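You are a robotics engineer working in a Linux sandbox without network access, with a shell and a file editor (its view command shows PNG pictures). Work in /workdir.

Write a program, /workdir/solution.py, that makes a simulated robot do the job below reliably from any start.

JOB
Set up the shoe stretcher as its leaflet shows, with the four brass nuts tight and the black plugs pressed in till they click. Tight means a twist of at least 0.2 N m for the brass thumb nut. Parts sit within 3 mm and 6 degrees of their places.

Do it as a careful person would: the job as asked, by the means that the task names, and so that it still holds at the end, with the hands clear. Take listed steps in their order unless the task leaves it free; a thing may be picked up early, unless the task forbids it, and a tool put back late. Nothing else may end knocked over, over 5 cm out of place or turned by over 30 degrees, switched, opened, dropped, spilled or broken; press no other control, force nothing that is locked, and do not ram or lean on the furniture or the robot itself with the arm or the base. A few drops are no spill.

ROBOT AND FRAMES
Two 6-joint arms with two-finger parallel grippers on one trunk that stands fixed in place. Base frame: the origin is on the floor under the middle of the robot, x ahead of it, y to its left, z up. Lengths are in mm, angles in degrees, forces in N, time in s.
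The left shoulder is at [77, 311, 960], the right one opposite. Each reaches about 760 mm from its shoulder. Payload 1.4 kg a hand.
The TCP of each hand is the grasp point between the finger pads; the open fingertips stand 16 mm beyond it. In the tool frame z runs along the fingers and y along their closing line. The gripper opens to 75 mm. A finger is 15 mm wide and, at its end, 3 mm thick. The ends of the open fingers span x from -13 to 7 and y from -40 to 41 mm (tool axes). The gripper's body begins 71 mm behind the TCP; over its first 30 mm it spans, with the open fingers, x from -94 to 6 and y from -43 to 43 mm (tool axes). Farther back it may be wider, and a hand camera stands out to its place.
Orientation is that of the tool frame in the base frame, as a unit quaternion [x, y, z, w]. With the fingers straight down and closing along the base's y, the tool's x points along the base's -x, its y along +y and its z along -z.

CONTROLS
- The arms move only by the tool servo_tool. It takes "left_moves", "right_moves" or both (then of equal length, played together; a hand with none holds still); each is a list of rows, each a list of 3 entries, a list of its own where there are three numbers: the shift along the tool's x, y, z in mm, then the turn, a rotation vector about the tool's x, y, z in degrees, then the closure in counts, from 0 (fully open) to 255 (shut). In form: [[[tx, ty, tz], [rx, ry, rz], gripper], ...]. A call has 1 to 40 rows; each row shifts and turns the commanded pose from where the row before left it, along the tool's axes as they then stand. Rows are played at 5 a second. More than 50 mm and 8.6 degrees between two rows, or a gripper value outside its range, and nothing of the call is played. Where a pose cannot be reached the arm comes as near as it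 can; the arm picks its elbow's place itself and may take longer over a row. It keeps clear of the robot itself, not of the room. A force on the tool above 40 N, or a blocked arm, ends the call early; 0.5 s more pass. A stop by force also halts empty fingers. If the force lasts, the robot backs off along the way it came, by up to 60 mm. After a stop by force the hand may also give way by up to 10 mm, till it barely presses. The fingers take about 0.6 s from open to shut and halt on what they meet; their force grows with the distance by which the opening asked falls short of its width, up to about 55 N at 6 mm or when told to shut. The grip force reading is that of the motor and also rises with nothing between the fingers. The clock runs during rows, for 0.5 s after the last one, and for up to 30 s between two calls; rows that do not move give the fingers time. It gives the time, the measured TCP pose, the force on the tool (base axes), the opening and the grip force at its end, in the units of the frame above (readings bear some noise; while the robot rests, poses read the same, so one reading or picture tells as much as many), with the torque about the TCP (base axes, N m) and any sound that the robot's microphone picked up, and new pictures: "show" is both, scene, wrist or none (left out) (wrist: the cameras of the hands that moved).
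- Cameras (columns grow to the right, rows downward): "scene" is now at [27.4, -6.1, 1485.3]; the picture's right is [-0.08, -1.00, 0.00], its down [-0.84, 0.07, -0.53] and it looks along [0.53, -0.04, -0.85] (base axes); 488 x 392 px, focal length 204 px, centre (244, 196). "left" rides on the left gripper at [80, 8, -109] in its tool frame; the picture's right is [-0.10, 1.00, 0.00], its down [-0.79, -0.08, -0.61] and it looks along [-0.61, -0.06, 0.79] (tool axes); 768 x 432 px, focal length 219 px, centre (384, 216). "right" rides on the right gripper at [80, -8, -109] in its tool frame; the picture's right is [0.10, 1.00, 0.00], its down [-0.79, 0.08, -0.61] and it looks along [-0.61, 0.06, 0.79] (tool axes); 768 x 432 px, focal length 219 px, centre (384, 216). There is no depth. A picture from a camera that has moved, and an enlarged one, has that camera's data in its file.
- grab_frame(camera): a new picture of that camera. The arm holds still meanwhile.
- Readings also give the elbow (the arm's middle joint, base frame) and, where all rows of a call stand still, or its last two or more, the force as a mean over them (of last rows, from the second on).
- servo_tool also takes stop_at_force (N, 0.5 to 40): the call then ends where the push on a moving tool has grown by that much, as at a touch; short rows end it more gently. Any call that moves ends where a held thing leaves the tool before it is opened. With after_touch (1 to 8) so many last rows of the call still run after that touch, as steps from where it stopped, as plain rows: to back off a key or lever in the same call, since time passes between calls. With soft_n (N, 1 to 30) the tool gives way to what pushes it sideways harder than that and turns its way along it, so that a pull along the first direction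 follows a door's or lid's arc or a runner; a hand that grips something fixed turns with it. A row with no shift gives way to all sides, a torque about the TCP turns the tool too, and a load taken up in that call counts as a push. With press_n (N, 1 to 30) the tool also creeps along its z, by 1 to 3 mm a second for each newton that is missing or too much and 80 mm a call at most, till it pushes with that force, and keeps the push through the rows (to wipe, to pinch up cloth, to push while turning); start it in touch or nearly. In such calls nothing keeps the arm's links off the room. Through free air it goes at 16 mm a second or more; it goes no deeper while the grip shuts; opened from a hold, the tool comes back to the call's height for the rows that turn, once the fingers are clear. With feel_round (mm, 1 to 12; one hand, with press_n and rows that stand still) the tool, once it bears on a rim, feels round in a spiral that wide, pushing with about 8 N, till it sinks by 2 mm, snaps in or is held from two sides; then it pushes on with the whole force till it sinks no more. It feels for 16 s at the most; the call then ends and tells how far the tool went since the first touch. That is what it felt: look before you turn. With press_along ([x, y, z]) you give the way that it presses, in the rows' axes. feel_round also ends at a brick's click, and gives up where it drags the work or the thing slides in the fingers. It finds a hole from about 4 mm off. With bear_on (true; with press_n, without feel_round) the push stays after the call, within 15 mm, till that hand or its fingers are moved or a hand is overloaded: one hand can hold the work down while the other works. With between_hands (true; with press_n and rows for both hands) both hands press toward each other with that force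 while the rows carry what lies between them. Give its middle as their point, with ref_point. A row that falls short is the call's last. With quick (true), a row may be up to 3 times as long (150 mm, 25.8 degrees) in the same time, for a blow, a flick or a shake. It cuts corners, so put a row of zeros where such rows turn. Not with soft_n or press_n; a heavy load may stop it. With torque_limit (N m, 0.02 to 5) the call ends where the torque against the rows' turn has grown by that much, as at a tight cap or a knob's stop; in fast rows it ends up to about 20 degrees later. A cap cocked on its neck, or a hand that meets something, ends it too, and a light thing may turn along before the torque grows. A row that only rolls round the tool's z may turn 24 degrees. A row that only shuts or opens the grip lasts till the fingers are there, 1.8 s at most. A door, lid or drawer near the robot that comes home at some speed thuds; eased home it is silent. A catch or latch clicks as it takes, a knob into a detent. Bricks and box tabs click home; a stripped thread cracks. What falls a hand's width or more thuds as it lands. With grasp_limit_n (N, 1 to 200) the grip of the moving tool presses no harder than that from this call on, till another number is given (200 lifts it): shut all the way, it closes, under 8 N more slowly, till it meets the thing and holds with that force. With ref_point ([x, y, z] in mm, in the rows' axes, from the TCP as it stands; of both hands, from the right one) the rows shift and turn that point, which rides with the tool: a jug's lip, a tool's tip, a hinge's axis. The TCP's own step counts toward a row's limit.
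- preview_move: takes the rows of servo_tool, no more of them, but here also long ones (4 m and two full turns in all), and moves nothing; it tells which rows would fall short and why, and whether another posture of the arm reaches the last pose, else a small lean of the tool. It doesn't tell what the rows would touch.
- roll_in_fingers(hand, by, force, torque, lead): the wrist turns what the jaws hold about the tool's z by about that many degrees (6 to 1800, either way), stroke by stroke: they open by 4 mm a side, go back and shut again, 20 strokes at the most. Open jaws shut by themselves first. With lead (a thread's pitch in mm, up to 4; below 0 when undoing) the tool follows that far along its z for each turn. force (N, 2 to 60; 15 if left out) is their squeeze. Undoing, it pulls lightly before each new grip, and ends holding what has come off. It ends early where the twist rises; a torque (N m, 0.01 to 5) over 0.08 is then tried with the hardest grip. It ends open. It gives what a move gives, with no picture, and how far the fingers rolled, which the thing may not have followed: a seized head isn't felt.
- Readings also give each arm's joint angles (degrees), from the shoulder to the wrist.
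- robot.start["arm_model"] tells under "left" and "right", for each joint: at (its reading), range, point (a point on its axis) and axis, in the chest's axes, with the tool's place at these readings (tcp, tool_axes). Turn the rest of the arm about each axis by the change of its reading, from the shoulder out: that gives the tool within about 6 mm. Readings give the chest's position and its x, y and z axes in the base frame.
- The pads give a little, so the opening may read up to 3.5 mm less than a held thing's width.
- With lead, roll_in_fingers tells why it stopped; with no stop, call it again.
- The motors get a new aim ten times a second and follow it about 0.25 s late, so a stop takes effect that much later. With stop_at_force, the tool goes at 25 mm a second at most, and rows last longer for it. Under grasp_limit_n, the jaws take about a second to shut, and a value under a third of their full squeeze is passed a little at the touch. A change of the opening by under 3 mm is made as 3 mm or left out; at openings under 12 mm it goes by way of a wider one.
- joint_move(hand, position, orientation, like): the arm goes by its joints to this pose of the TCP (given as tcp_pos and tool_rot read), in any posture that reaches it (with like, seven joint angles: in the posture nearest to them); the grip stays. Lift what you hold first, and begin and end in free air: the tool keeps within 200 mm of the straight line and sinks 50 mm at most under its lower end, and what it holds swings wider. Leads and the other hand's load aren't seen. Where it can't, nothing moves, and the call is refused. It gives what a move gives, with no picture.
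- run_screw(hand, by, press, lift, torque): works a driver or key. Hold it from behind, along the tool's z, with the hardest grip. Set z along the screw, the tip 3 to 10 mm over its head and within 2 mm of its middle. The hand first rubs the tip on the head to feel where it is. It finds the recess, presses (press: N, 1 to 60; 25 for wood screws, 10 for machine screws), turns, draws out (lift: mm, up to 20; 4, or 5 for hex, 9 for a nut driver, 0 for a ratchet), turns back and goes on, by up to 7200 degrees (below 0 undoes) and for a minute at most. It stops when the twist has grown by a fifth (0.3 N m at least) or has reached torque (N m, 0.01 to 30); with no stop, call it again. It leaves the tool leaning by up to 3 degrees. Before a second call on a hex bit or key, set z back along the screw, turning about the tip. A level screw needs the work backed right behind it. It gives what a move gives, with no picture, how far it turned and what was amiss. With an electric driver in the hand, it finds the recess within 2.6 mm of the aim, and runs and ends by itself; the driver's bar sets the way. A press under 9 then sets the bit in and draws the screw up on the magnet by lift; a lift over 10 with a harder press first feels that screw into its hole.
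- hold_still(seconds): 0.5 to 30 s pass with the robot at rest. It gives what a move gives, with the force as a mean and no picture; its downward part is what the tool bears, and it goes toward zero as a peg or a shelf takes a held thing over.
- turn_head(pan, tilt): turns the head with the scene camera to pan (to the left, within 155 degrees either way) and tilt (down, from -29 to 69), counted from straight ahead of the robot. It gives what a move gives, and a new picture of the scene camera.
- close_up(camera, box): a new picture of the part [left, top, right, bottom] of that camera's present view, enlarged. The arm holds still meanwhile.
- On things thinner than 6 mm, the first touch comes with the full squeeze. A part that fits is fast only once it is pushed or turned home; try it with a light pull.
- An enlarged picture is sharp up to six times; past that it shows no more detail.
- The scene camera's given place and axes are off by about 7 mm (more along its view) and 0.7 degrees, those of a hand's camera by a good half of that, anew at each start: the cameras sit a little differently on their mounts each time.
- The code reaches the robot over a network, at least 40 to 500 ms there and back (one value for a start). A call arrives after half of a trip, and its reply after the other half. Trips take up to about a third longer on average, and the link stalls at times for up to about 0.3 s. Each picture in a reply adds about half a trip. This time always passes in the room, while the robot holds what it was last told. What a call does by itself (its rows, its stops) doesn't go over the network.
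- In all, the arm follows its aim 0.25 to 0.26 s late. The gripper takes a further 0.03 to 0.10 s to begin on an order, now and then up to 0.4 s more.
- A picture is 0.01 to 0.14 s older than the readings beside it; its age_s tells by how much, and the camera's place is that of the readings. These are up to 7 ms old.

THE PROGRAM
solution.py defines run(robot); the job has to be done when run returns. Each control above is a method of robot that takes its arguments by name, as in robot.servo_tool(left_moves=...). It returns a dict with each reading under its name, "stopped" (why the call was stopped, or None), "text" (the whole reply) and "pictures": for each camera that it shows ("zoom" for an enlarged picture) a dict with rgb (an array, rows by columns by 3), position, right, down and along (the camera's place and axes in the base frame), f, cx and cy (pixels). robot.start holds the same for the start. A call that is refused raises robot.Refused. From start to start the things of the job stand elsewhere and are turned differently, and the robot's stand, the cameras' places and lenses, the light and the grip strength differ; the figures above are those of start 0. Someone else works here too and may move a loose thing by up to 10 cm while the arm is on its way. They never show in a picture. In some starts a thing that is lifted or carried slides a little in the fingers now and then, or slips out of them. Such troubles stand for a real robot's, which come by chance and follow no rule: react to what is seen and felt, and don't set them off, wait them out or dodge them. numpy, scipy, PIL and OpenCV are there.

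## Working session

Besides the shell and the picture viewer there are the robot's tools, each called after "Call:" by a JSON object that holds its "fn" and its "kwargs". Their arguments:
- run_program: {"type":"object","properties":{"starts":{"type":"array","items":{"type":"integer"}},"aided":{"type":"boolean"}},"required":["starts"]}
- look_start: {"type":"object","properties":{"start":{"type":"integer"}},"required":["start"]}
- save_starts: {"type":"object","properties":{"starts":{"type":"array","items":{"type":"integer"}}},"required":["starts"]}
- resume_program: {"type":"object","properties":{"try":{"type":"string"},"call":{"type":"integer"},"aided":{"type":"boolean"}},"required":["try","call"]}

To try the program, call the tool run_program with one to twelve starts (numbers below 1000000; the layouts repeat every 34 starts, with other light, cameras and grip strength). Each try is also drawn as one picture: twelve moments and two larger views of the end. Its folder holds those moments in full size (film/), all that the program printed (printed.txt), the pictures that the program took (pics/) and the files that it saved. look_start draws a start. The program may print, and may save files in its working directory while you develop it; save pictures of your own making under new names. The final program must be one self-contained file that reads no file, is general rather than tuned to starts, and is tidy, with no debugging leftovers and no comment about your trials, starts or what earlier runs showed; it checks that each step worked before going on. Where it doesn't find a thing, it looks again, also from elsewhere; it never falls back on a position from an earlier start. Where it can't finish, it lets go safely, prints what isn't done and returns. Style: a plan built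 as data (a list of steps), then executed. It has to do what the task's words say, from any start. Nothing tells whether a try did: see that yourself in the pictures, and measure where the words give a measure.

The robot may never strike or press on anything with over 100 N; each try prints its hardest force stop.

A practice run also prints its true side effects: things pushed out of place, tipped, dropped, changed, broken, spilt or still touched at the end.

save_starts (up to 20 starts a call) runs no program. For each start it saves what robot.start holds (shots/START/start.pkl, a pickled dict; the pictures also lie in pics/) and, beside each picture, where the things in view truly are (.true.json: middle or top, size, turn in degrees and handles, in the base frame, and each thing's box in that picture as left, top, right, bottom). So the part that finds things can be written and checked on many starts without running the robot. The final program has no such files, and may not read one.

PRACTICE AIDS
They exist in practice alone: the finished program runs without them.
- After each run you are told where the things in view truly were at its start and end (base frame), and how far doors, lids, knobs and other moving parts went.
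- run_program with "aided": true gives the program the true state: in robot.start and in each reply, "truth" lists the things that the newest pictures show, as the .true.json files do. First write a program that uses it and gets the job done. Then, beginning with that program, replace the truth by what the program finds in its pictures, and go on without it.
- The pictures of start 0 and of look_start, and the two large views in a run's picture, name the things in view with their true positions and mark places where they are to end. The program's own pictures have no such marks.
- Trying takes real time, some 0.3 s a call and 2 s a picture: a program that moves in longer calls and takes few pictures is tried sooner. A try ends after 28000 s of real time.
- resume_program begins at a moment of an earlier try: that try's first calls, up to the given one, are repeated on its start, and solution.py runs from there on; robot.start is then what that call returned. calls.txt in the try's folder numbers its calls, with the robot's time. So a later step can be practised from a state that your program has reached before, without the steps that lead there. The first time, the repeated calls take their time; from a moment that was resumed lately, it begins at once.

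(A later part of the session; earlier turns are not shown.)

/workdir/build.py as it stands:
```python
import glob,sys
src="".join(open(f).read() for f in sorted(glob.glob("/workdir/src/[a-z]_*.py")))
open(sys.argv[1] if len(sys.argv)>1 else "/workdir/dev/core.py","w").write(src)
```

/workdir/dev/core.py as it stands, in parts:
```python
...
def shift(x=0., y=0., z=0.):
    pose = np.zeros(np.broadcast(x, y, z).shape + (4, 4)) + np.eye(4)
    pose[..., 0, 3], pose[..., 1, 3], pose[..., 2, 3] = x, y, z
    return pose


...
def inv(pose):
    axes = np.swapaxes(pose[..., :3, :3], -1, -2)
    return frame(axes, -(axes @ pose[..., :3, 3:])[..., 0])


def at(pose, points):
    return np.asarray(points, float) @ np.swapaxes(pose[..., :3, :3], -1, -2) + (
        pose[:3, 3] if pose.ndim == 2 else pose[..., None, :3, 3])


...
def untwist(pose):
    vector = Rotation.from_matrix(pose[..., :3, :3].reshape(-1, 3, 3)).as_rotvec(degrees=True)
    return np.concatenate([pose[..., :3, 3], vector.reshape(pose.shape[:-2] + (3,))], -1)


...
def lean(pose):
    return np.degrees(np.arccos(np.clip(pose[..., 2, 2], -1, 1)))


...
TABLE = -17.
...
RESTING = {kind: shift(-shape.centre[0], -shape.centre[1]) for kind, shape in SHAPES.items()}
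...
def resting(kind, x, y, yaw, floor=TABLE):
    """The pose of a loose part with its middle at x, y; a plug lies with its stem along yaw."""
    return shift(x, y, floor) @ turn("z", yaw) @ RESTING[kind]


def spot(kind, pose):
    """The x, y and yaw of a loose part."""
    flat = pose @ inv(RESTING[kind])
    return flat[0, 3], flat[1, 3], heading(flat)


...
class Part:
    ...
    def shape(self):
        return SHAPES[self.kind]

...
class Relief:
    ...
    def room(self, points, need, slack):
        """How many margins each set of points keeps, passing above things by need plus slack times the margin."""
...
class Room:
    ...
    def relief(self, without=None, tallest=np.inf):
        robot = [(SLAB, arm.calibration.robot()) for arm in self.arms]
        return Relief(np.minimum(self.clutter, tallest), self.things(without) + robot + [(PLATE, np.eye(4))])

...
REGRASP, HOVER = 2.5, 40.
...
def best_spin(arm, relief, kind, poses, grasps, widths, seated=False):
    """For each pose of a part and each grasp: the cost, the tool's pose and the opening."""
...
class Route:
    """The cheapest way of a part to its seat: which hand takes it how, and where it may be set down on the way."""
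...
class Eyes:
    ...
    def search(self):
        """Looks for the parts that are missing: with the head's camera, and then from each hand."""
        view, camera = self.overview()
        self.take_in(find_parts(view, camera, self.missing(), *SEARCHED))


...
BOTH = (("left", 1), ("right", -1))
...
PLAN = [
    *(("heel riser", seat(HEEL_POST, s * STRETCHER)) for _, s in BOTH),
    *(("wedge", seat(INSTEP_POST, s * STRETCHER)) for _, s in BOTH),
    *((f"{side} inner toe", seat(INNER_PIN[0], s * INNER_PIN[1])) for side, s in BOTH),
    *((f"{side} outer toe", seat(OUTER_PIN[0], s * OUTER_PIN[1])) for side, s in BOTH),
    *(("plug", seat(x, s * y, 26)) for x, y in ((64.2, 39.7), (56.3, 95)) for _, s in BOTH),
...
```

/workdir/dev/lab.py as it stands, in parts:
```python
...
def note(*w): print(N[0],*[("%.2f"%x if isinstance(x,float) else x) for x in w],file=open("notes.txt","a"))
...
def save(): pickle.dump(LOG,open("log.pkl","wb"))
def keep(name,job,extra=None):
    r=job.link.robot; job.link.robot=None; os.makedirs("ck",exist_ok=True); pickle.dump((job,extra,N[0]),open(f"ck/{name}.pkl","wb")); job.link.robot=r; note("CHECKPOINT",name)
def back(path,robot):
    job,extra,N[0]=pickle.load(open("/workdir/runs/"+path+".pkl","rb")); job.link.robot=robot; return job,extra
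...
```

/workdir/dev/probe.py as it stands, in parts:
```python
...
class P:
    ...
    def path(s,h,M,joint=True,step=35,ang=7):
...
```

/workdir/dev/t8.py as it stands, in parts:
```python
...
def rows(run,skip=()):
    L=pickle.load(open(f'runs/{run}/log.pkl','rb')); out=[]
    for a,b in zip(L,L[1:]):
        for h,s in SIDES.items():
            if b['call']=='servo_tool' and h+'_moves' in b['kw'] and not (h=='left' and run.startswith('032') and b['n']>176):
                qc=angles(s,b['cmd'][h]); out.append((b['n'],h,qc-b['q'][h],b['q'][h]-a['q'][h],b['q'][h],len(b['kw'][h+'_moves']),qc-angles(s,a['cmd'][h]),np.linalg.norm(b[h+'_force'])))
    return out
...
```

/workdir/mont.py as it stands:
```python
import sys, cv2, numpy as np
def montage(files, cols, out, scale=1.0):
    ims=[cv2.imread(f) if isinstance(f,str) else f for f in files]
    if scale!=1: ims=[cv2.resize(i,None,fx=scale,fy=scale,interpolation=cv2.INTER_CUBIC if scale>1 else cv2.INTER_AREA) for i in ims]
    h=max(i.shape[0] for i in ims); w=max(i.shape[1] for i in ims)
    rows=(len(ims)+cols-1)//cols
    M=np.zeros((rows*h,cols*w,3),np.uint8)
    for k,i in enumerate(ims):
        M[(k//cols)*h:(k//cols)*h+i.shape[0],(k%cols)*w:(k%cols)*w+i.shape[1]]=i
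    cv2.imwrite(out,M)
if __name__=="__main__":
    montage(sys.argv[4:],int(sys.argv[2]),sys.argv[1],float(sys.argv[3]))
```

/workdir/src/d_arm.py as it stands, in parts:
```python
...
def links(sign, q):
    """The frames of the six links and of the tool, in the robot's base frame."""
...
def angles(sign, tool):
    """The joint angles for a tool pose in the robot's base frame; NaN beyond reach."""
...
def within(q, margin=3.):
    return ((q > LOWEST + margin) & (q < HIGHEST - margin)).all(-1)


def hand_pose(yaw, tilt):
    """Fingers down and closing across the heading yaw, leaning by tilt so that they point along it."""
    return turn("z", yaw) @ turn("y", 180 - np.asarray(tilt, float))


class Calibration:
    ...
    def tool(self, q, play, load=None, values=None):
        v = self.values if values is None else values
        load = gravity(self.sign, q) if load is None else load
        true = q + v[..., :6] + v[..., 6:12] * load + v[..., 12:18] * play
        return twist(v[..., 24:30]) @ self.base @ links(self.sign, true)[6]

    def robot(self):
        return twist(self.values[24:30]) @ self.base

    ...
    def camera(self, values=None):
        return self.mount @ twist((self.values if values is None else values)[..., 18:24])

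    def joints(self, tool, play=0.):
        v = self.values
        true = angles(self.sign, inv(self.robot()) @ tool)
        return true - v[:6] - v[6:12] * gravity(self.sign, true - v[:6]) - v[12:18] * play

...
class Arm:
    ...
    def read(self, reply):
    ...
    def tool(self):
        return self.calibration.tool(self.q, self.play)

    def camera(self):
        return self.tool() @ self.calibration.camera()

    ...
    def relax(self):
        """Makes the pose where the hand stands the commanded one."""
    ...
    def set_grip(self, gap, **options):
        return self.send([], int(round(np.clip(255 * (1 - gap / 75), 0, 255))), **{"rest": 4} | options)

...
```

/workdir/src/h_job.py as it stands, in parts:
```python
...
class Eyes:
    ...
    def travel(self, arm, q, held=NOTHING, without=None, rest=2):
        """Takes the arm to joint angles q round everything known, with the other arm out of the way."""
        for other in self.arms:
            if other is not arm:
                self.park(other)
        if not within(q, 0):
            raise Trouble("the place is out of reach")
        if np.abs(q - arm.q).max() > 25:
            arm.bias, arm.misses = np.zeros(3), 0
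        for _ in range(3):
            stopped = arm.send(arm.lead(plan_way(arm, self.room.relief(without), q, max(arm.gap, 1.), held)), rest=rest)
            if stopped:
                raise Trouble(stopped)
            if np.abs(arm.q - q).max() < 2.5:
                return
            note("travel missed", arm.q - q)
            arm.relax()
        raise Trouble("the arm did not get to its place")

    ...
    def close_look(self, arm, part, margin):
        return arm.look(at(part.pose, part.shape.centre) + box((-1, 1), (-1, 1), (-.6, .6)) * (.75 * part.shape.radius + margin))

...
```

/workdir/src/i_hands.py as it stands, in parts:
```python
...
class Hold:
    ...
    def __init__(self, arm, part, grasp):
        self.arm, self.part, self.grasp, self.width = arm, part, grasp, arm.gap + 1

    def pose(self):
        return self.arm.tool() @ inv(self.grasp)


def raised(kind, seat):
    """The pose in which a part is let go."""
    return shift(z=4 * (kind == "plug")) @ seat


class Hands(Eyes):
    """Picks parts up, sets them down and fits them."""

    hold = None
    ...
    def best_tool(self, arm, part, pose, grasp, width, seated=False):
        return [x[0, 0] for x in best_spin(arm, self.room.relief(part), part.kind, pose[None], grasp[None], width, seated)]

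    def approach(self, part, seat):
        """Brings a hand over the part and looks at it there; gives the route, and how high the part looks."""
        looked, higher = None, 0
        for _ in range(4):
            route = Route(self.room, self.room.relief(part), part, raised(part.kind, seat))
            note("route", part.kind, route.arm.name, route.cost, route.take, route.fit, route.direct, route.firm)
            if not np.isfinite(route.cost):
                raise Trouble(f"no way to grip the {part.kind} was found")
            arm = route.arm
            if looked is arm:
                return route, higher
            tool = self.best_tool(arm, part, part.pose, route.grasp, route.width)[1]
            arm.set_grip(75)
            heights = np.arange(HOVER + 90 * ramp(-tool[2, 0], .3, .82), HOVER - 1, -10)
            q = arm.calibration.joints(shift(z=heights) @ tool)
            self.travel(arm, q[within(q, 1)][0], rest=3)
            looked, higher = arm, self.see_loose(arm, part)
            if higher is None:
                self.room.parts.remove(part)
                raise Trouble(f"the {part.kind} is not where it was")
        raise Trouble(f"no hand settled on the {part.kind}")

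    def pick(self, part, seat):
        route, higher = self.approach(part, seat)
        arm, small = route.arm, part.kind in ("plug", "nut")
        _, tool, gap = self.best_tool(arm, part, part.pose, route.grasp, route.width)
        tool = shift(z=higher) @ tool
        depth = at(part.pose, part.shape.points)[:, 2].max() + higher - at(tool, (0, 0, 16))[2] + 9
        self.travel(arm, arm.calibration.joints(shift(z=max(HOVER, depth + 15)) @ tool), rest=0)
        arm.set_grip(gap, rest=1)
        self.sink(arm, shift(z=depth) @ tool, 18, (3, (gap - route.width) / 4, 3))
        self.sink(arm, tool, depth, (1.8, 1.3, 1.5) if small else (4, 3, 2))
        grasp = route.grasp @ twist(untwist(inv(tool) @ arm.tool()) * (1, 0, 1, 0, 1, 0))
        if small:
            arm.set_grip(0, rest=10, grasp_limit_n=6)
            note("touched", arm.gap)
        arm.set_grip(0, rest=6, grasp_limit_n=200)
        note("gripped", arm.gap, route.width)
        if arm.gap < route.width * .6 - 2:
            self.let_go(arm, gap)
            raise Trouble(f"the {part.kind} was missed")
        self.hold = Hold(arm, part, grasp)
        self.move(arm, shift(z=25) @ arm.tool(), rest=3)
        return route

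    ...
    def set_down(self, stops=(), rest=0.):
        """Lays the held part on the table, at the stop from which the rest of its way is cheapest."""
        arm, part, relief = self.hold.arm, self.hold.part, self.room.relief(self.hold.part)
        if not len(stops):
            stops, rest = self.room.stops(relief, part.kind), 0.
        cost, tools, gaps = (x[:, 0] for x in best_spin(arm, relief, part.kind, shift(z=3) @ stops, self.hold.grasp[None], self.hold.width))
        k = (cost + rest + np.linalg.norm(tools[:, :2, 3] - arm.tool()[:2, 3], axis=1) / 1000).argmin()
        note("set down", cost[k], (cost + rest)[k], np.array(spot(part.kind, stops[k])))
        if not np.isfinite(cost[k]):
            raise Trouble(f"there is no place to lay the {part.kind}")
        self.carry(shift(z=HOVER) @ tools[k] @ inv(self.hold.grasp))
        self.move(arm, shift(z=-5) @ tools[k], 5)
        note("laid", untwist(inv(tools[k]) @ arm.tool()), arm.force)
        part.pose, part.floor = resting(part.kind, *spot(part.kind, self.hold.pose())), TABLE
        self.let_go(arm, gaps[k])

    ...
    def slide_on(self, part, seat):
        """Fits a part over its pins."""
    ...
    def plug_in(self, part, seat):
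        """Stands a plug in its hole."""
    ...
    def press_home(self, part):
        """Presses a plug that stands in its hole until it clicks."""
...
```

View /workdir/runs/038_start16/film.png

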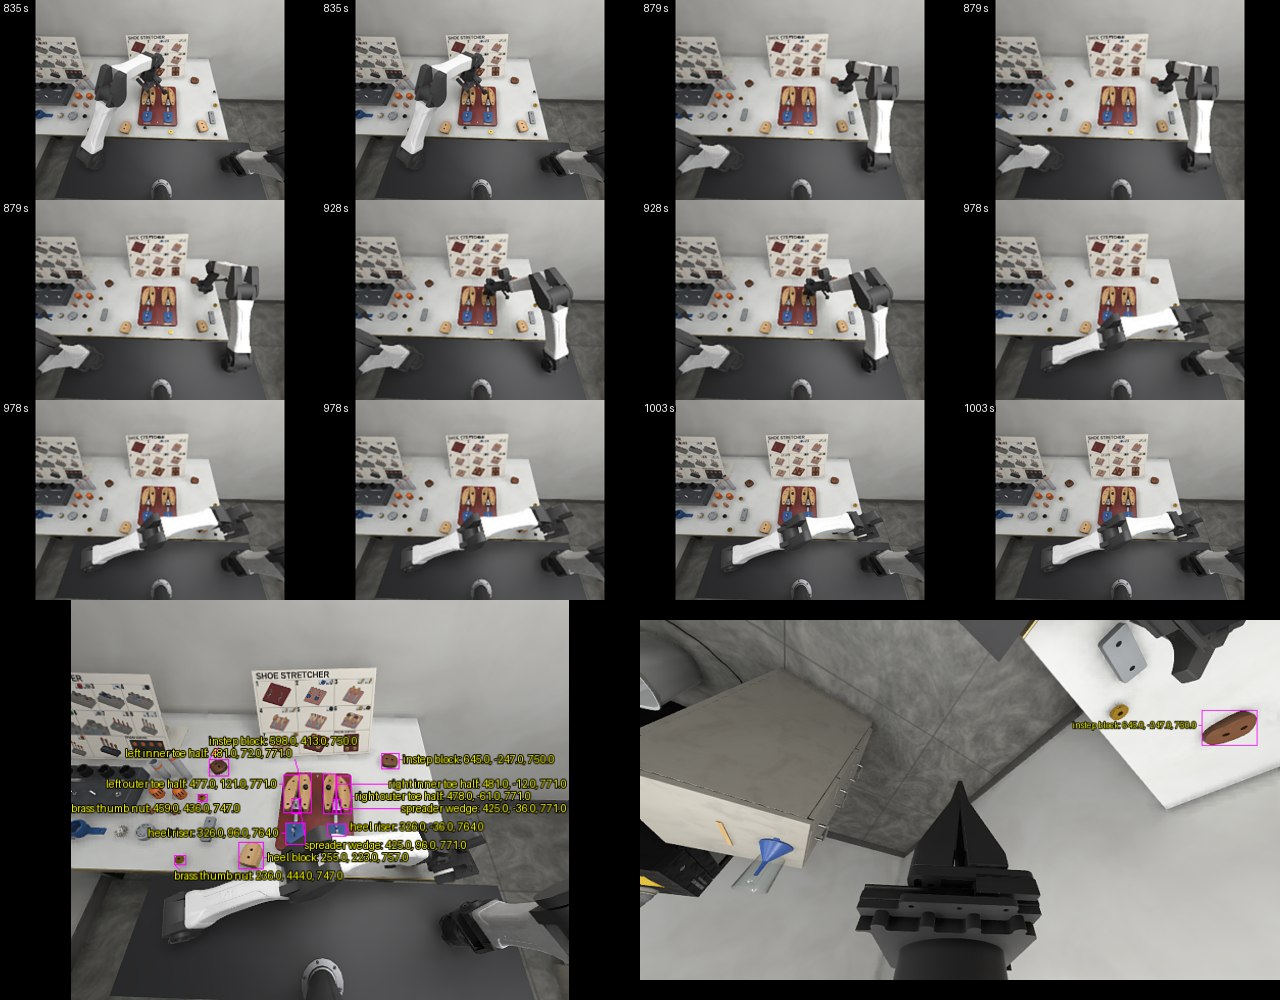

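```bash
cd /workdir; cat > solution.py <<'E'
import sys; sys.path.insert(0,"/workdir/dev")
from lab import *
import re
def run(robot):
  try:
    J,_=back("036_start16/ck/p3",robot); [a.relax() for a in J.arms]
    a=J.arms[0]; out=[]
    first=True
    for y in (-30,-200,-320):
     for yaw,tilt in ((-75,52),(-75,25),(-90,0),(0,0),(-150,0),(-150,25),(-170,-20),(-30,25)):
      for z in (755,790,830):
        xs=np.arange(330,150,-5.); P=shift(xs,y,z)@hand_pose(yaw,tilt); q=angles(-1,P)
        ok=within(q,1)
        if ok.sum()<8: continue
        P=P[ok]; q=q[ok]; xs=xs[ok]
        prev=a.command; rows=[]
        for p in P:
            s=untwist(inv(prev)@p); rows.append([s[:3].tolist(),s[3:].tolist(),0]); prev=p
        r=robot.preview_move(left_moves=rows)
        if first: print(r["text"][:600]); first=False
        m=re.search(r"row (\d+): the arm would meet",r["text"])
        k=int(m.group(1))-1 if m else None
        out.append((y,yaw,tilt,z,k,q,xs))
        note(y,yaw,tilt,z,"range",xs[0],xs[-1],"blocked at",xs[k] if m else None, q[k] if m else "")
    pickle.dump(out,open("probe.pkl","wb"))
  except Exception: traceback.print_exc(file=sys.stdout)
  save()
E
```

```text
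(no output)
```

Call:
{"fn": "resume_program", "kwargs": {"try": "036_start16", "call": 334}}

```text
start 16: the program ran to its end; ended at 860 s after 48 calls; force stops 0; side effects: none; picture: runs/039_start16/film.png
truly, at the start (base frame, mm): left outer toe half middle [494.0, 294.0, 753.0], turned -90.0 degrees; left inner toe half middle [496.0, 222.0, 753.0], turned -86.0 degrees; spreader wedge middle [447.0, 383.0, 753.0], turned 84.0 degrees; instep block middle [598.0, 413.0, 750.0], turned -41.0 degrees; heel riser middle [357.0, 250.0, 746.0], turned -80.0 degrees; heel block middle [255.0, 223.0, 757.0], turned 77.0 degrees; right outer toe half middle [419.0, -256.0, 753.0], turned -100.0 degrees; right inner toe half middle [513.0, -151.0, 753.0], turned -98.0 degrees; spreader wedge middle [538.0, -294.0, 753.0], turned 67.0 degrees; instep block middle [645.0, -247.0, 750.0], turned 172.0 degrees; heel riser middle [352.0, -147.0, 746.0], turned -61.0 degrees; heel block middle [277.0, -246.0, 757.0], turned 104.0 degrees; pressure plug middle [273.0, 330.0, 749.0], turned 180.0 degrees; pressure plug middle [257.0, 104.0, 749.0], turned 61.0 degrees; brass thumb nut middle [459.0, 436.0, 747.0], turned -89.0 degrees; brass thumb nut middle [236.0, 444.0, 747.0], turned -143.0 degrees
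truly, at the end (base frame, mm): left outer toe half middle [477.0, 121.0, 771.0], turned -90.0 degrees; left inner toe half middle [481.0, 72.0, 771.0], turned -90.0 degrees; spreader wedge middle [425.0, 96.0, 771.0], turned -91.0 degrees; heel riser middle [326.0, 96.0, 764.0], turned -92.0 degrees; heel block middle [255.0, 223.0, 757.0], turned 77.0 degrees; right outer toe half middle [478.0, -61.0, 771.0], turned -90.0 degrees; right inner toe half middle [481.0, -13.0, 771.0], turned -90.0 degrees; spreader wedge middle [425.0, -36.0, 771.0], turned -91.0 degrees; instep block middle [645.0, -247.0, 750.0], turned 172.0 degrees; heel riser middle [326.0, -36.0, 764.0], turned -90.0 degrees; heel block middle [277.0, -246.0, 757.0], turned 104.0 degrees; pressure plug middle [488.0, 70.0, 786.0], turned 92.0 degrees; brass thumb nut middle [459.0, 436.0, 747.0], turned -89.0 degrees; pressure plug middle [233.0, -324.0, 749.0], turned 101.0 degrees; pressure plug middle [541.0, -380.0, 749.0], turned 46.0 degrees; brass thumb nut middle [237.0, -53.0, 747.0], turned -49.0 degrees
left hand would fall short: row 21, 22, 23, 24, 25, 26, 27, 28, 29, 30, 31, 32, 33, 34, 35, 36 (row 21: the arm would meet the robot's body; short by 6.0 mm and 0.0 degrees; no clear posture reaches the last pose from here)
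```

```bash
cd /workdir; cat runs/039_start16/notes.txt | cut -c4-150
```

```text
 -30 -75 52 755 range 330.00 155.00 blocked at 230.00 [ 58.1  31.5 149.6 -51.9  76.7 -10.6]
 -30 -75 52 790 range 330.00 155.00 blocked at 235.00 [ 57.2  21.4 149.1 -41.1  76.  -11.2]
 -30 -75 52 830 range 330.00 155.00 blocked at 230.00 [ 58.1  10.3 148.1 -29.2  76.7 -10.6]
 -30 -75 25 755 range 330.00 155.00 blocked at 225.00 [ 62.4  29.8 125.4   0.3  84.7 -11.4]
 -30 -75 25 790 range 330.00 155.00 blocked at 225.00 [ 62.4  23.8 123.8   7.9  84.7 -11.4]
 -30 -75 25 830 range 330.00 155.00 blocked at 215.00 [ 63.9  17.2 121.9  16.4  85.3 -10.1]
 -30 -90 0 755 range 330.00 155.00 blocked at 220.00 [ 66.8  44.7  96.2  39.1  90.  -23.2]
 -30 -90 0 790 range 330.00 155.00 blocked at 220.00 [ 66.8  40.4  94.6  45.   90.  -23.2]
 -30 -90 0 830 range 330.00 155.00 blocked at 210.00 [ 68.1  35.5  92.7  51.8  90.  -21.9]
 -30 0 0 755 range 330.00 155.00 blocked at 165.00 [ 65.7  37.3 110.2  32.4  90.   65.7]
 -30 0 0 790 range 330.00 155.00 blocked at 165.00 [ 65.7  32.3 108.6  39.   90.   65.7]
 -30 0 0 830 range 330.00 155.00 blocked at 165.00 [ 65.7  27.6 105.5  46.9  90.   65.7]
 -30 -150 0 755 range 330.00 155.00 blocked at None 
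 -30 -150 0 790 range 330.00 155.00 blocked at None 
 -30 -150 0 830 range 330.00 155.00 blocked at None 
 -30 -150 25 755 range 330.00 155.00 blocked at None 
 -30 -150 25 790 range 330.00 155.00 blocked at None 
 -30 -150 25 830 range 330.00 155.00 blocked at None 
 -30 -170 -20 755 range 330.00 155.00 blocked at None 
 -30 -170 -20 790 range 330.00 155.00 blocked at None 
 -30 -170 -20 830 range 330.00 155.00 blocked at None 
 -30 -30 25 755 range 330.00 155.00 blocked at 285.00 [ 57.7  34.9 115.6   7.1 101.3  25.5]
 -30 -30 25 790 range 330.00 155.00 blocked at 285.00 [ 57.7  29.6 114.   13.9 101.3  25.5]
 -30 -30 25 830 range 330.00 155.00 blocked at 205.00 [ 69.3  18.2 119.7  22.2 105.5  36.6]
 -200 -75 52 755 range 330.00 155.00 blocked at 230.00 [ 70.3  47.3 109.4 -28.6  86.3  -2.9]
 -200 -75 52 790 range 330.00 155.00 blocked at 235.00 [ 69.7  41.7 109.  -22.6  85.8  -3.3]
 -200 -75 52 830 range 330.00 155.00 blocked at 230.00 [ 70.3  35.4 108.4 -15.7  86.3  -2.9]
 -200 -75 25 755 range 330.00 155.00 blocked at 225.00 [71.5 56.5 74.2 24.3 88.5 -3.1]
 -200 -75 25 790 range 330.00 155.00 blocked at 225.00 [71.5 52.8 72.5 29.7 88.5 -3.1]
 -200 -75 25 830 range 330.00 155.00 blocked at 215.00 [72.6 48.8 70.4 35.8 89.  -2.1]
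 -200 0 0 755 range 200.00 155.00 blocked at 180.00 [71.8 75.7 34.9 69.4 90.  71.8]
 -200 0 0 790 range 190.00 155.00 blocked at 165.00 [73.4 71.2 35.9 72.9 90.  73.4]
 -200 -150 0 755 range 210.00 155.00 blocked at None 
 -200 -150 0 790 range 190.00 155.00 blocked at None 
 -200 -150 25 755 range 260.00 155.00 blocked at None 
 -200 -150 25 790 range 255.00 155.00 blocked at None 
 -200 -150 25 830 range 235.00 155.00 blocked at None 
 -200 -170 -20 755 range 305.00 155.00 blocked at None 
 -200 -170 -20 790 range 295.00 155.00 blocked at None 
 -200 -170 -20 830 range 265.00 155.00 blocked at None 
 -200 -30 25 755 range 330.00 155.00 blocked at 285.00 [ 67.7  64.7  57.3  37.8 105.   35. ]
 -200 -30 25 790 range 330.00 155.00 blocked at 285.00 [ 67.7  61.7  55.   43.1 105.   35. ]
 -200 -30 25 830 range 330.00 155.00 blocked at 200.00 [ 76.8  52.2  63.4  46.7 107.9  44. ]
 -320 -75 52 755 range 330.00 155.00 blocked at 230.00 [74.6 66.7 67.2 -5.9 89.7 -0.2]
 -320 -75 52 790 range 330.00 155.00 blocked at 230.00 [74.6 62.3 67.4 -1.7 89.7 -0.2]
 -320 -75 52 830 range 330.00 155.00 blocked at 230.00 [74.6 58.  66.   4.  89.7 -0.2]
```

```bash
cd /workdir; python3 - <<'E'
p='src/h_job.py'; s=open(p).read()
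s=s.replace('''            if np.abs(arm.q - q).max() < 2.5:
                return
            note("travel missed", arm.q - q)''','''            miss = untwist(inv(links(arm.sign, q)[6]) @ arm.measured)
            if np.linalg.norm(miss[:3]) < 12 and np.linalg.norm(miss[3:]) < 2.5:
                return
            note("travel missed", miss)''')
open(p,'w').write(s)
p='src/i_hands.py'; s=open(p).read()
s=s.replace('''            tool = self.best_tool(arm, part, part.pose, route.grasp, route.width)[1]
            arm.set_grip(75)
''','''            _, tool, gap = self.best_tool(arm, part, part.pose, route.grasp, route.width)
            arm.set_grip(gap)
''')
s=s.replace('''        self.travel(arm, arm.calibration.joints(shift(z=max(HOVER, depth + 15)) @ tool), rest=0)
        arm.set_grip(gap, rest=1)
''','''        if abs(arm.gap - gap) > 1.5:
            arm.set_grip(gap)
        self.travel(arm, arm.calibration.joints(shift(z=max(HOVER, depth + 15)) @ tool), rest=1)
''')
open(p,'w').write(s)
E
python3 build.py
cat > solution.py <<'E'
import sys; sys.path.insert(0,"/workdir/dev")
from lab import *
def run(robot):
  try:
    J,_=back("038_start16/ck/s9",robot)
    for i,(kind,S) in list(enumerate(PLAN))[10:16]:
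        ps=[p for p in J.room.parts if p.kind==kind and not p.fitted]
        cs=[Route(J.room,J.room.relief(p),p,raised(kind,S)).cost for p in ps]; note(kind,np.array(cs)); p=ps[int(np.argmin(cs))]
        if kind=="plug": J.plug_in(p,S); J.press_home(p)
        else: a=J.slide_on(p,S); J.close_look(a,p,10)
        keep(f"s{i}",J)
    a=J.arms[0]; p=min([p for p in J.room.parts if p.kind=="nut"],key=lambda p:np.hypot(p.pose[0,3]-34,p.pose[1,3]-406))
    a.set_grip(75); V=[]
    for tilt,z in ((55,45),(40,40),(15,30)):
        T=shift(*p.pose[:2,3],TABLE+z)@hand_pose(0,tilt)@shift(z=-12)
        J.travel(a,a.calibration.joints(T),rest=4); v=J.close_look(a,p,8); V.append((v,a.camera(),p.pose))
    pickle.dump(V,open("nutviews.pkl","wb"))
  except Exception: traceback.print_exc(file=sys.stdout)
  save()
E
```

```text
(no output)
```

Call:
{"fn": "resume_program", "kwargs": {"try": "038_start16", "call": 387}}

```text
start 16: the program ran to its end; ended at 1007 s after 16 calls; force stops 0; side effects: plug outer right is still touched; picture: runs/040_start16/film.png
truly, at the start (base frame, mm): left outer toe half middle [494.0, 294.0, 753.0], turned -90.0 degrees; left inner toe half middle [496.0, 222.0, 753.0], turned -86.0 degrees; spreader wedge middle [447.0, 383.0, 753.0], turned 84.0 degrees; instep block middle [598.0, 413.0, 750.0], turned -41.0 degrees; heel riser middle [357.0, 250.0, 746.0], turned -80.0 degrees; heel block middle [255.0, 223.0, 757.0], turned 77.0 degrees; right outer toe half middle [419.0, -256.0, 753.0], turned -100.0 degrees; right inner toe half middle [513.0, -151.0, 753.0], turned -98.0 degrees; spreader wedge middle [538.0, -294.0, 753.0], turned 67.0 degrees; instep block middle [645.0, -247.0, 750.0], turned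 172.0 degrees; heel riser middle [352.0, -147.0, 746.0], turned -61.0 degrees; heel block middle [277.0, -246.0, 757.0], turned 104.0 degrees; pressure plug middle [273.0, 330.0, 749.0], turned 180.0 degrees; pressure plug middle [257.0, 104.0, 749.0], turned 61.0 degrees; brass thumb nut middle [459.0, 436.0, 747.0], turned -89.0 degrees; brass thumb nut middle [236.0, 444.0, 747.0], turned -143.0 degrees
truly, at the end (base frame, mm): left outer toe half middle [477.0, 121.0, 771.0], turned -90.0 degrees; left inner toe half middle [481.0, 72.0, 771.0], turned -90.0 degrees; spreader wedge middle [425.0, 96.0, 771.0], turned -91.0 degrees; instep block middle [598.0, 413.0, 750.0], turned -41.0 degrees; heel riser middle [326.0, 96.0, 764.0], turned -92.0 degrees; heel block middle [255.0, 223.0, 757.0], turned 77.0 degrees; right outer toe half middle [478.0, -61.0, 771.0], turned -90.0 degrees; right inner toe half middle [481.0, -12.0, 771.0], turned -90.0 degrees; spreader wedge middle [425.0, -36.0, 771.0], turned -91.0 degrees; instep block middle [645.0, -247.0, 750.0], turned 172.0 degrees; heel riser middle [326.0, -36.0, 764.0], turned -90.0 degrees; heel block middle [277.0, -246.0, 757.0], turned 104.0 degrees; pressure plug middle [488.0, 70.0, 786.0], turned 92.0 degrees; brass thumb nut middle [459.0, 436.0, 747.0], turned -89.0 degrees; brass thumb nut middle [236.0, 444.0, 747.0], turned -143.0 degrees; pressure plug middle [231.0, -324.0, 771.0], turned 43.0 degrees
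Traceback (most recent call last):
  File "solution.py", line 9, in run
    if kind=="plug": J.plug_in(p,S); J.press_home(p)
                     ~~~~~~~~~^^^^^
  File "/workdir/dev/core.py", line 1578, in plug_in
    seat, gap = self.fetch(part, seat)
                ~~~~~~~~~~^^^^^^^^^^^^
  File "/workdir/dev/core.py", line 1457, in fetch
    self.set_down(route.stops, route.rest)
    ~~~~~~~~~~~~~^^^^^^^^^^^^^^^^^^^^^^^^^
  File "/workdir/dev/core.py", line 1479, in set_down
    raise Trouble(f"there is no place to lay the {part.kind}")
core.Trouble: there is no place to lay the plug
```

```bash
cd /workdir; cat runs/040_start16/notes.txt | cut -c1-130 | grep -v -e touched -e gripped -e sink -e ' plate ' -e route
```

```text
387 plug [ 9.  14.9]
392 loose plug 1.00 0.00 [-0.8  0.4  0.1 -0.   0.1  0.3]
403 held plug 0.33 0.00 [ 0.7 -0.2  0.5  0.2  0.5  0.7]
403 held plug 0.90 0.00 [ 2.3  0.2  2.7 -4.1  1.2 17.4]
403 fit cost inf
403 set down inf inf [-12. 276.  60.]
```

```bash
cd /workdir; cat runs/040_start16/notes.txt | cut -c1-130; python3 mont.py v/m.png 2 .8 $(ls runs/040_start16/ov/*.jpg | tail -4)
```

```text
387 plug [ 9.  14.9]
387 route plug left 9.02 2.73 1.20 False False
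392 loose plug 1.00 0.00 [-0.8  0.4  0.1 -0.   0.1  0.3]
392 route plug left 8.97 2.73 1.20 False False
394 sink [-1.2  1.5  0.2] [0. 0. 0.]
395 sink [-4.9  1.  -2.2] [0.7 0.8 0.1]
397 sink [ 3.6 -1.4  3.7] [ 0.7  2.3 -0.6]
399 sink [ 0.5 -0.9 -0.2] [0.5 1.1 0.5]
400 touched 21.70
401 gripped 21.00 22.10
403 held plug 0.33 0.00 [ 0.7 -0.2  0.5  0.2  0.5  0.7]
403 held plug 0.90 0.00 [ 2.3  0.2  2.7 -4.1  1.2 17.4]
403 fit cost inf
403 set down inf inf [-12. 276.  60.]
```

View /workdir/v/m.png

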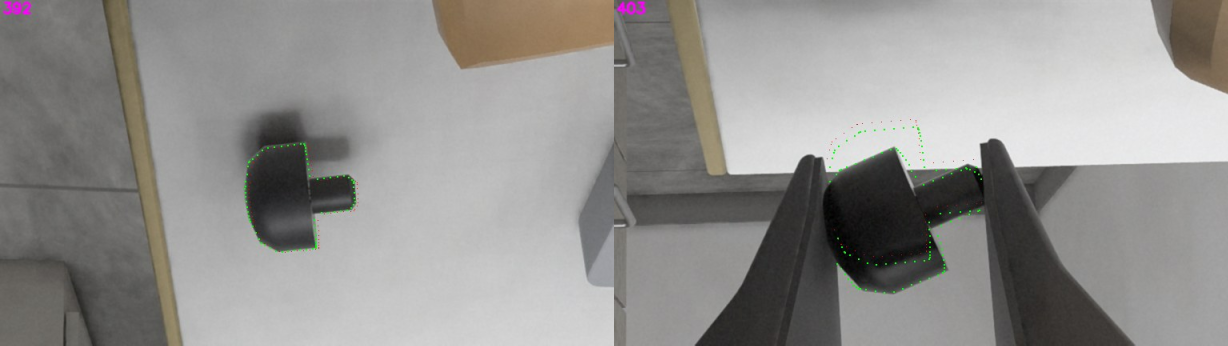

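```bash
cd /workdir; python3 - <<'E'
p='src/i_hands.py'; s=open(p).read()
s=s.replace('''        self.arm, self.part, self.grasp, self.width = arm, part, grasp, arm.gap + 1

    def pose(self):
        return self.arm.tool() @ inv(self.grasp)
''','''        self.arm, self.part, self.grasp, self.width = arm, part, grasp, arm.gap + 1
        self.taken = resting(part.kind, 0, 0, 0) @ grasp

    def pose(self):
        return self.arm.tool() @ inv(self.grasp)

    def laying_grasp(self):
        """The grasp to lay the part down with: the hand leans as when it took it, if the part will then settle flat."""
        pose = self.taken @ inv(self.grasp)
        if lean(pose @ inv(RESTING[self.part.kind])) > 25:
            return self.grasp
        sunk = max(TABLE - at(pose, self.part.shape.points)[:, 2].min(), 0)
        return inv(resting(self.part.kind, *spot(self.part.kind, pose))) @ shift(z=sunk) @ self.taken
''')
s=s.replace('''        cost, tools, gaps = (x[:, 0] for x in best_spin(arm, relief, part.kind, shift(z=3) @ stops, self.hold.grasp[None], self.hold.width))''','''        grasp = self.hold.laying_grasp()
        cost, tools, gaps = (x[:, 0] for x in best_spin(arm, relief, part.kind, shift(z=3) @ stops, grasp[None], self.hold.width))''')
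s=s.replace("*spot(part.kind, self.hold.pose())), TABLE","*spot(part.kind, arm.tool() @ inv(grasp))), TABLE")
open(p,'w').write(s)
E
python3 build.py
```

```text
(no output)
```

Call:
{"fn": "resume_program", "kwargs": {"try": "038_start16", "call": 387}}

```text
start 16: the program ran to its end; ended at 1370 s after 160 calls; force stops 0; side effects: instep right is still touched; picture: runs/041_start16/film.png
truly, at the start (base frame, mm): left outer toe half middle [494.0, 294.0, 753.0], turned -90.0 degrees; left inner toe half middle [496.0, 222.0, 753.0], turned -86.0 degrees; spreader wedge middle [447.0, 383.0, 753.0], turned 84.0 degrees; instep block middle [598.0, 413.0, 750.0], turned -41.0 degrees; heel riser middle [357.0, 250.0, 746.0], turned -80.0 degrees; heel block middle [255.0, 223.0, 757.0], turned 77.0 degrees; right outer toe half middle [419.0, -256.0, 753.0], turned -100.0 degrees; right inner toe half middle [513.0, -151.0, 753.0], turned -98.0 degrees; spreader wedge middle [538.0, -294.0, 753.0], turned 67.0 degrees; instep block middle [645.0, -247.0, 750.0], turned 172.0 degrees; heel riser middle [352.0, -147.0, 746.0], turned -61.0 degrees; heel block middle [277.0, -246.0, 757.0], turned 104.0 degrees; pressure plug middle [273.0, 330.0, 749.0], turned 180.0 degrees; pressure plug middle [257.0, 104.0, 749.0], turned 61.0 degrees; brass thumb nut middle [459.0, 436.0, 747.0], turned -89.0 degrees; brass thumb nut middle [236.0, 444.0, 747.0], turned -143.0 degrees
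truly, at the end (base frame, mm): left outer toe half middle [478.0, 121.0, 771.0], turned -90.0 degrees; left inner toe half middle [481.0, 72.0, 771.0], turned -90.0 degrees; spreader wedge middle [425.0, 96.0, 771.0], turned -91.0 degrees; instep block middle [430.0, 96.0, 794.0], turned -90.0 degrees; heel riser middle [326.0, 96.0, 764.0], turned -92.0 degrees; heel block middle [255.0, 223.0, 757.0], turned 77.0 degrees; right outer toe half middle [478.0, -61.0, 771.0], turned -90.0 degrees; right inner toe half middle [481.0, -12.0, 771.0], turned -90.0 degrees; spreader wedge middle [425.0, -36.0, 771.0], turned -91.0 degrees; instep block middle [432.0, -37.0, 849.0], turned -90.0 degrees; heel riser middle [326.0, -36.0, 764.0], turned -90.0 degrees; heel block middle [277.0, -246.0, 757.0], turned 104.0 degrees; pressure plug middle [488.0, 70.0, 786.0], turned 92.0 degrees; pressure plug middle [481.0, -65.0, 786.0], turned -162.0 degrees; brass thumb nut middle [459.0, 436.0, 747.0], turned -89.0 degrees; brass thumb nut middle [236.0, 444.0, 747.0], turned -143.0 degrees
Traceback (most recent call last):
  File "solution.py", line 10, in run
    else: a=J.slide_on(p,S); J.close_look(a,p,10)
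            ~~~~~~~~~~^^^^^
  File "/workdir/dev/core.py", line 1566, in slide_on
    self.thread_on(pitched)
    ~~~~~~~~~~~~~~^^^^^^^^^
  File "/workdir/dev/core.py", line 1532, in thread_on
    raise Trouble(f"the {hold.part.kind} has turned in the fingers")
core.Trouble: the instep block has turned in the fingers
```

```bash
cd /workdir; cat runs/041_start16/notes.txt | cut -c1-130 | grep -v -e touched -e gripped -e sink -e ' plate ' 
```

```text
387 plug [ 9.  14.9]
387 route plug left 9.02 2.73 1.20 False False
392 loose plug 1.00 0.00 [-0.7  0.3  0.2 -0.   0.1  0. ]
392 route plug left 8.98 2.73 1.20 False False
399 held plug 0.98 0.00 [ 2.4  0.4  2.8 -0.7  1.2 -0.9]
399 fit cost inf
399 set down 0.72 5.32 [-12. 276. 100.]
401 laid [5.4 0.3 2.6 0.  0.7 0.2] [1.1 0.1 3.3]
403 route plug left 2.10 0.53 1.20 True True
406 loose plug 1.00 0.00 [-1.1  0.3  0.7 -0.   0.1  0.6]
406 route plug left 2.10 0.53 1.20 True True
417 held plug 1.00 0.00 [-0.5  0.2  1.8 -0.3  0.9  0.6]
417 fit cost 1.24
420 held plug 1.00 0.00 [-0.5 -0.1  0.8 -0.   0.2  0.2]
422 peck [-1.   0.1 -6.3] [0. 0.] [0. 0. 0.] [ 0.  -0.2 -0. ] [ 0.3 -0.2  3.5]
423 in [-0.8 -0.2  2.6 -0.1  0.3 -0.1] [-3.6  1.6  6.7]
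428 standing 0.94 [ 0.2 -0.7  0.2]
434 push 8 [-1.5 -1.1 -1.9] [ 0.7 -0.5  7.3]
435 push 14 [-2.  -0.9 -2.8] [-1.   0.1 11.2]
436    + {'heard': 'snap'}
436 push 18 [-2.4 -0.7 -4.5] [ 0.6 -0.4 16.4]
438 CHECKPOINT s10
438 plug [14.4]
438 route plug right 14.36 9.31 1.20 False False
443 loose plug 0.92 0.00 [-0.2 -1.8  0.2 -0.   0.   0. ]
443 route plug right 12.51 7.51 1.20 False False
451 held plug 0.54 0.00 [ 0.6 -0.   0.8  0.   0.4  0. ]
451 held plug 0.52 0.00 [ 0.5  0.   1.4 -0.1 -0.7 -0.2]
451 set down 0.41 5.00 [  98. -226.  100.]
453 laid [1.9 1.3 3.2 0.  0.4 0.2] [-0.1 -0.2  2.6]
455 route plug right 2.10 0.53 1.20 True True
458 loose plug 1.00 0.00 [-2.  -1.4 -0.5  0.   0.1  0.1]
458 route plug right 2.10 0.53 1.20 True True
471 held plug 1.00 0.00 [-1.5 -0.  -0.2 -0.1  0.6  0.3]
471 fit cost 1.25
474 held plug 1.00 0.00 [-0.2 -0.   0.2 -0.   0.4  0. ]
476 peck [-1.5 -0.5 -6.4] [0. 0.] [0. 0. 0.] [-0.1 -0.5  0.1] [-4.  -2.8  3. ]
477 in [-0.4  0.1  1.8 -0.   0.3  0.1] [-1.4 -1.1  5.4]
482 standing 1.00 [ 0.5 -0.5  0.2]
488 push 8 [ 1.2 -0.   0.4] [-3.6 -2.1  5. ]
489 push 14 [ 1.  -0.6 -0.6] [-2.6 -1.1 12.1]
490    + {'heard': 'snap'}
490 push 18 [ 0.9 -1.2 -2.2] [-2.1 -0.4 16.7]
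492 CHECKPOINT s11
492 instep block [9.9 0.7]
492 route instep block left 0.66 0.33 0.20 True True
496 loose instep block 0.98 1.00 [-2.3  1.3  1.8  0.2 -1.6  0.5]
496 route instep block left 0.66 0.33 0.20 True True
502 held instep block 0.88 1.00 [ 0.3  0.2 -1.   0.4  1.6 -0.4]
502 fit cost 0.31
505 held instep block 0.88 1.00 [-0.1  0.1  0.1 -0.6  0.   0.3]
507 peck [-3.7  1.6  0.4] [0. 0.] [0. 0. 0.] [0.2 0.9 0.1] [0.  0.7 6.4]
509 peck [ 1.  -0.7 -4.9] [0. 0.] [-2.   0.9  0. ] [0.1 0.5 0. ] [ 0.4 -0.3  2.6]
510 down 0 20.00 [ 1.1  0.4 15.   0.   0.3  0.2] [ 0.2 -0.2  2.5]
511 down 0 12.60 [0.6 0.  7.7 0.1 0.3 0.1] [0.3 0.  2.6]
512 down 0 3 [0.8 0.  2.6 0.2 0.4 0.1] [0.4 0.1 6.8]
513 down 1 3 [ 0.7  0.   1.5 -0.1 -0.  -0.2] [-5.5  2.6  2.7]
516 CHECKPOINT s12
516 instep block [7.4]
516 route instep block right 7.42 3.41 0.20 False False
520 loose instep block 0.78 1.00 [ 3.7 -0.5 -1.6 -0.2 -0.6  0.4]
520 route instep block right 7.42 3.41 0.20 False False
528 held instep block 0.68 1.00 [ 0.9 -0.1  0.4 -0.6  1.   0.4]
528 fit cost 1.26
528 set down 1.04 3.94 [ 124. -276. -100.]
530 laid [ 2.1 -2.3  3.6 -0.1  0.2  0. ] [-0.4 -0.9  3. ]
532 route instep block right 0.40 0.20 0.20 True True
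535 loose instep block 0.76 1.00 [ 1.6 -1.3 -0.3  0.  -0.6 -0.3]
535 route instep block right 0.40 0.20 0.20 True True
544 held instep block 0.96 1.00 [-1.7  0.   1.   0.2  2.1  0. ]
544 fit cost 0.21
547 held instep block 0.93 1.00 [-0.2 -0.   0.3  0.2 -0.1 -0.2]
```

```bash
cd /workdir; cd runs/041_start16/ov; python3 ../../../mont.py ../../../v/m.png 2 1 0496.jpg 0502.jpg 0520.jpg 0528.jpg 0535.jpg 0451.jpg
```

```text
(no output)
```

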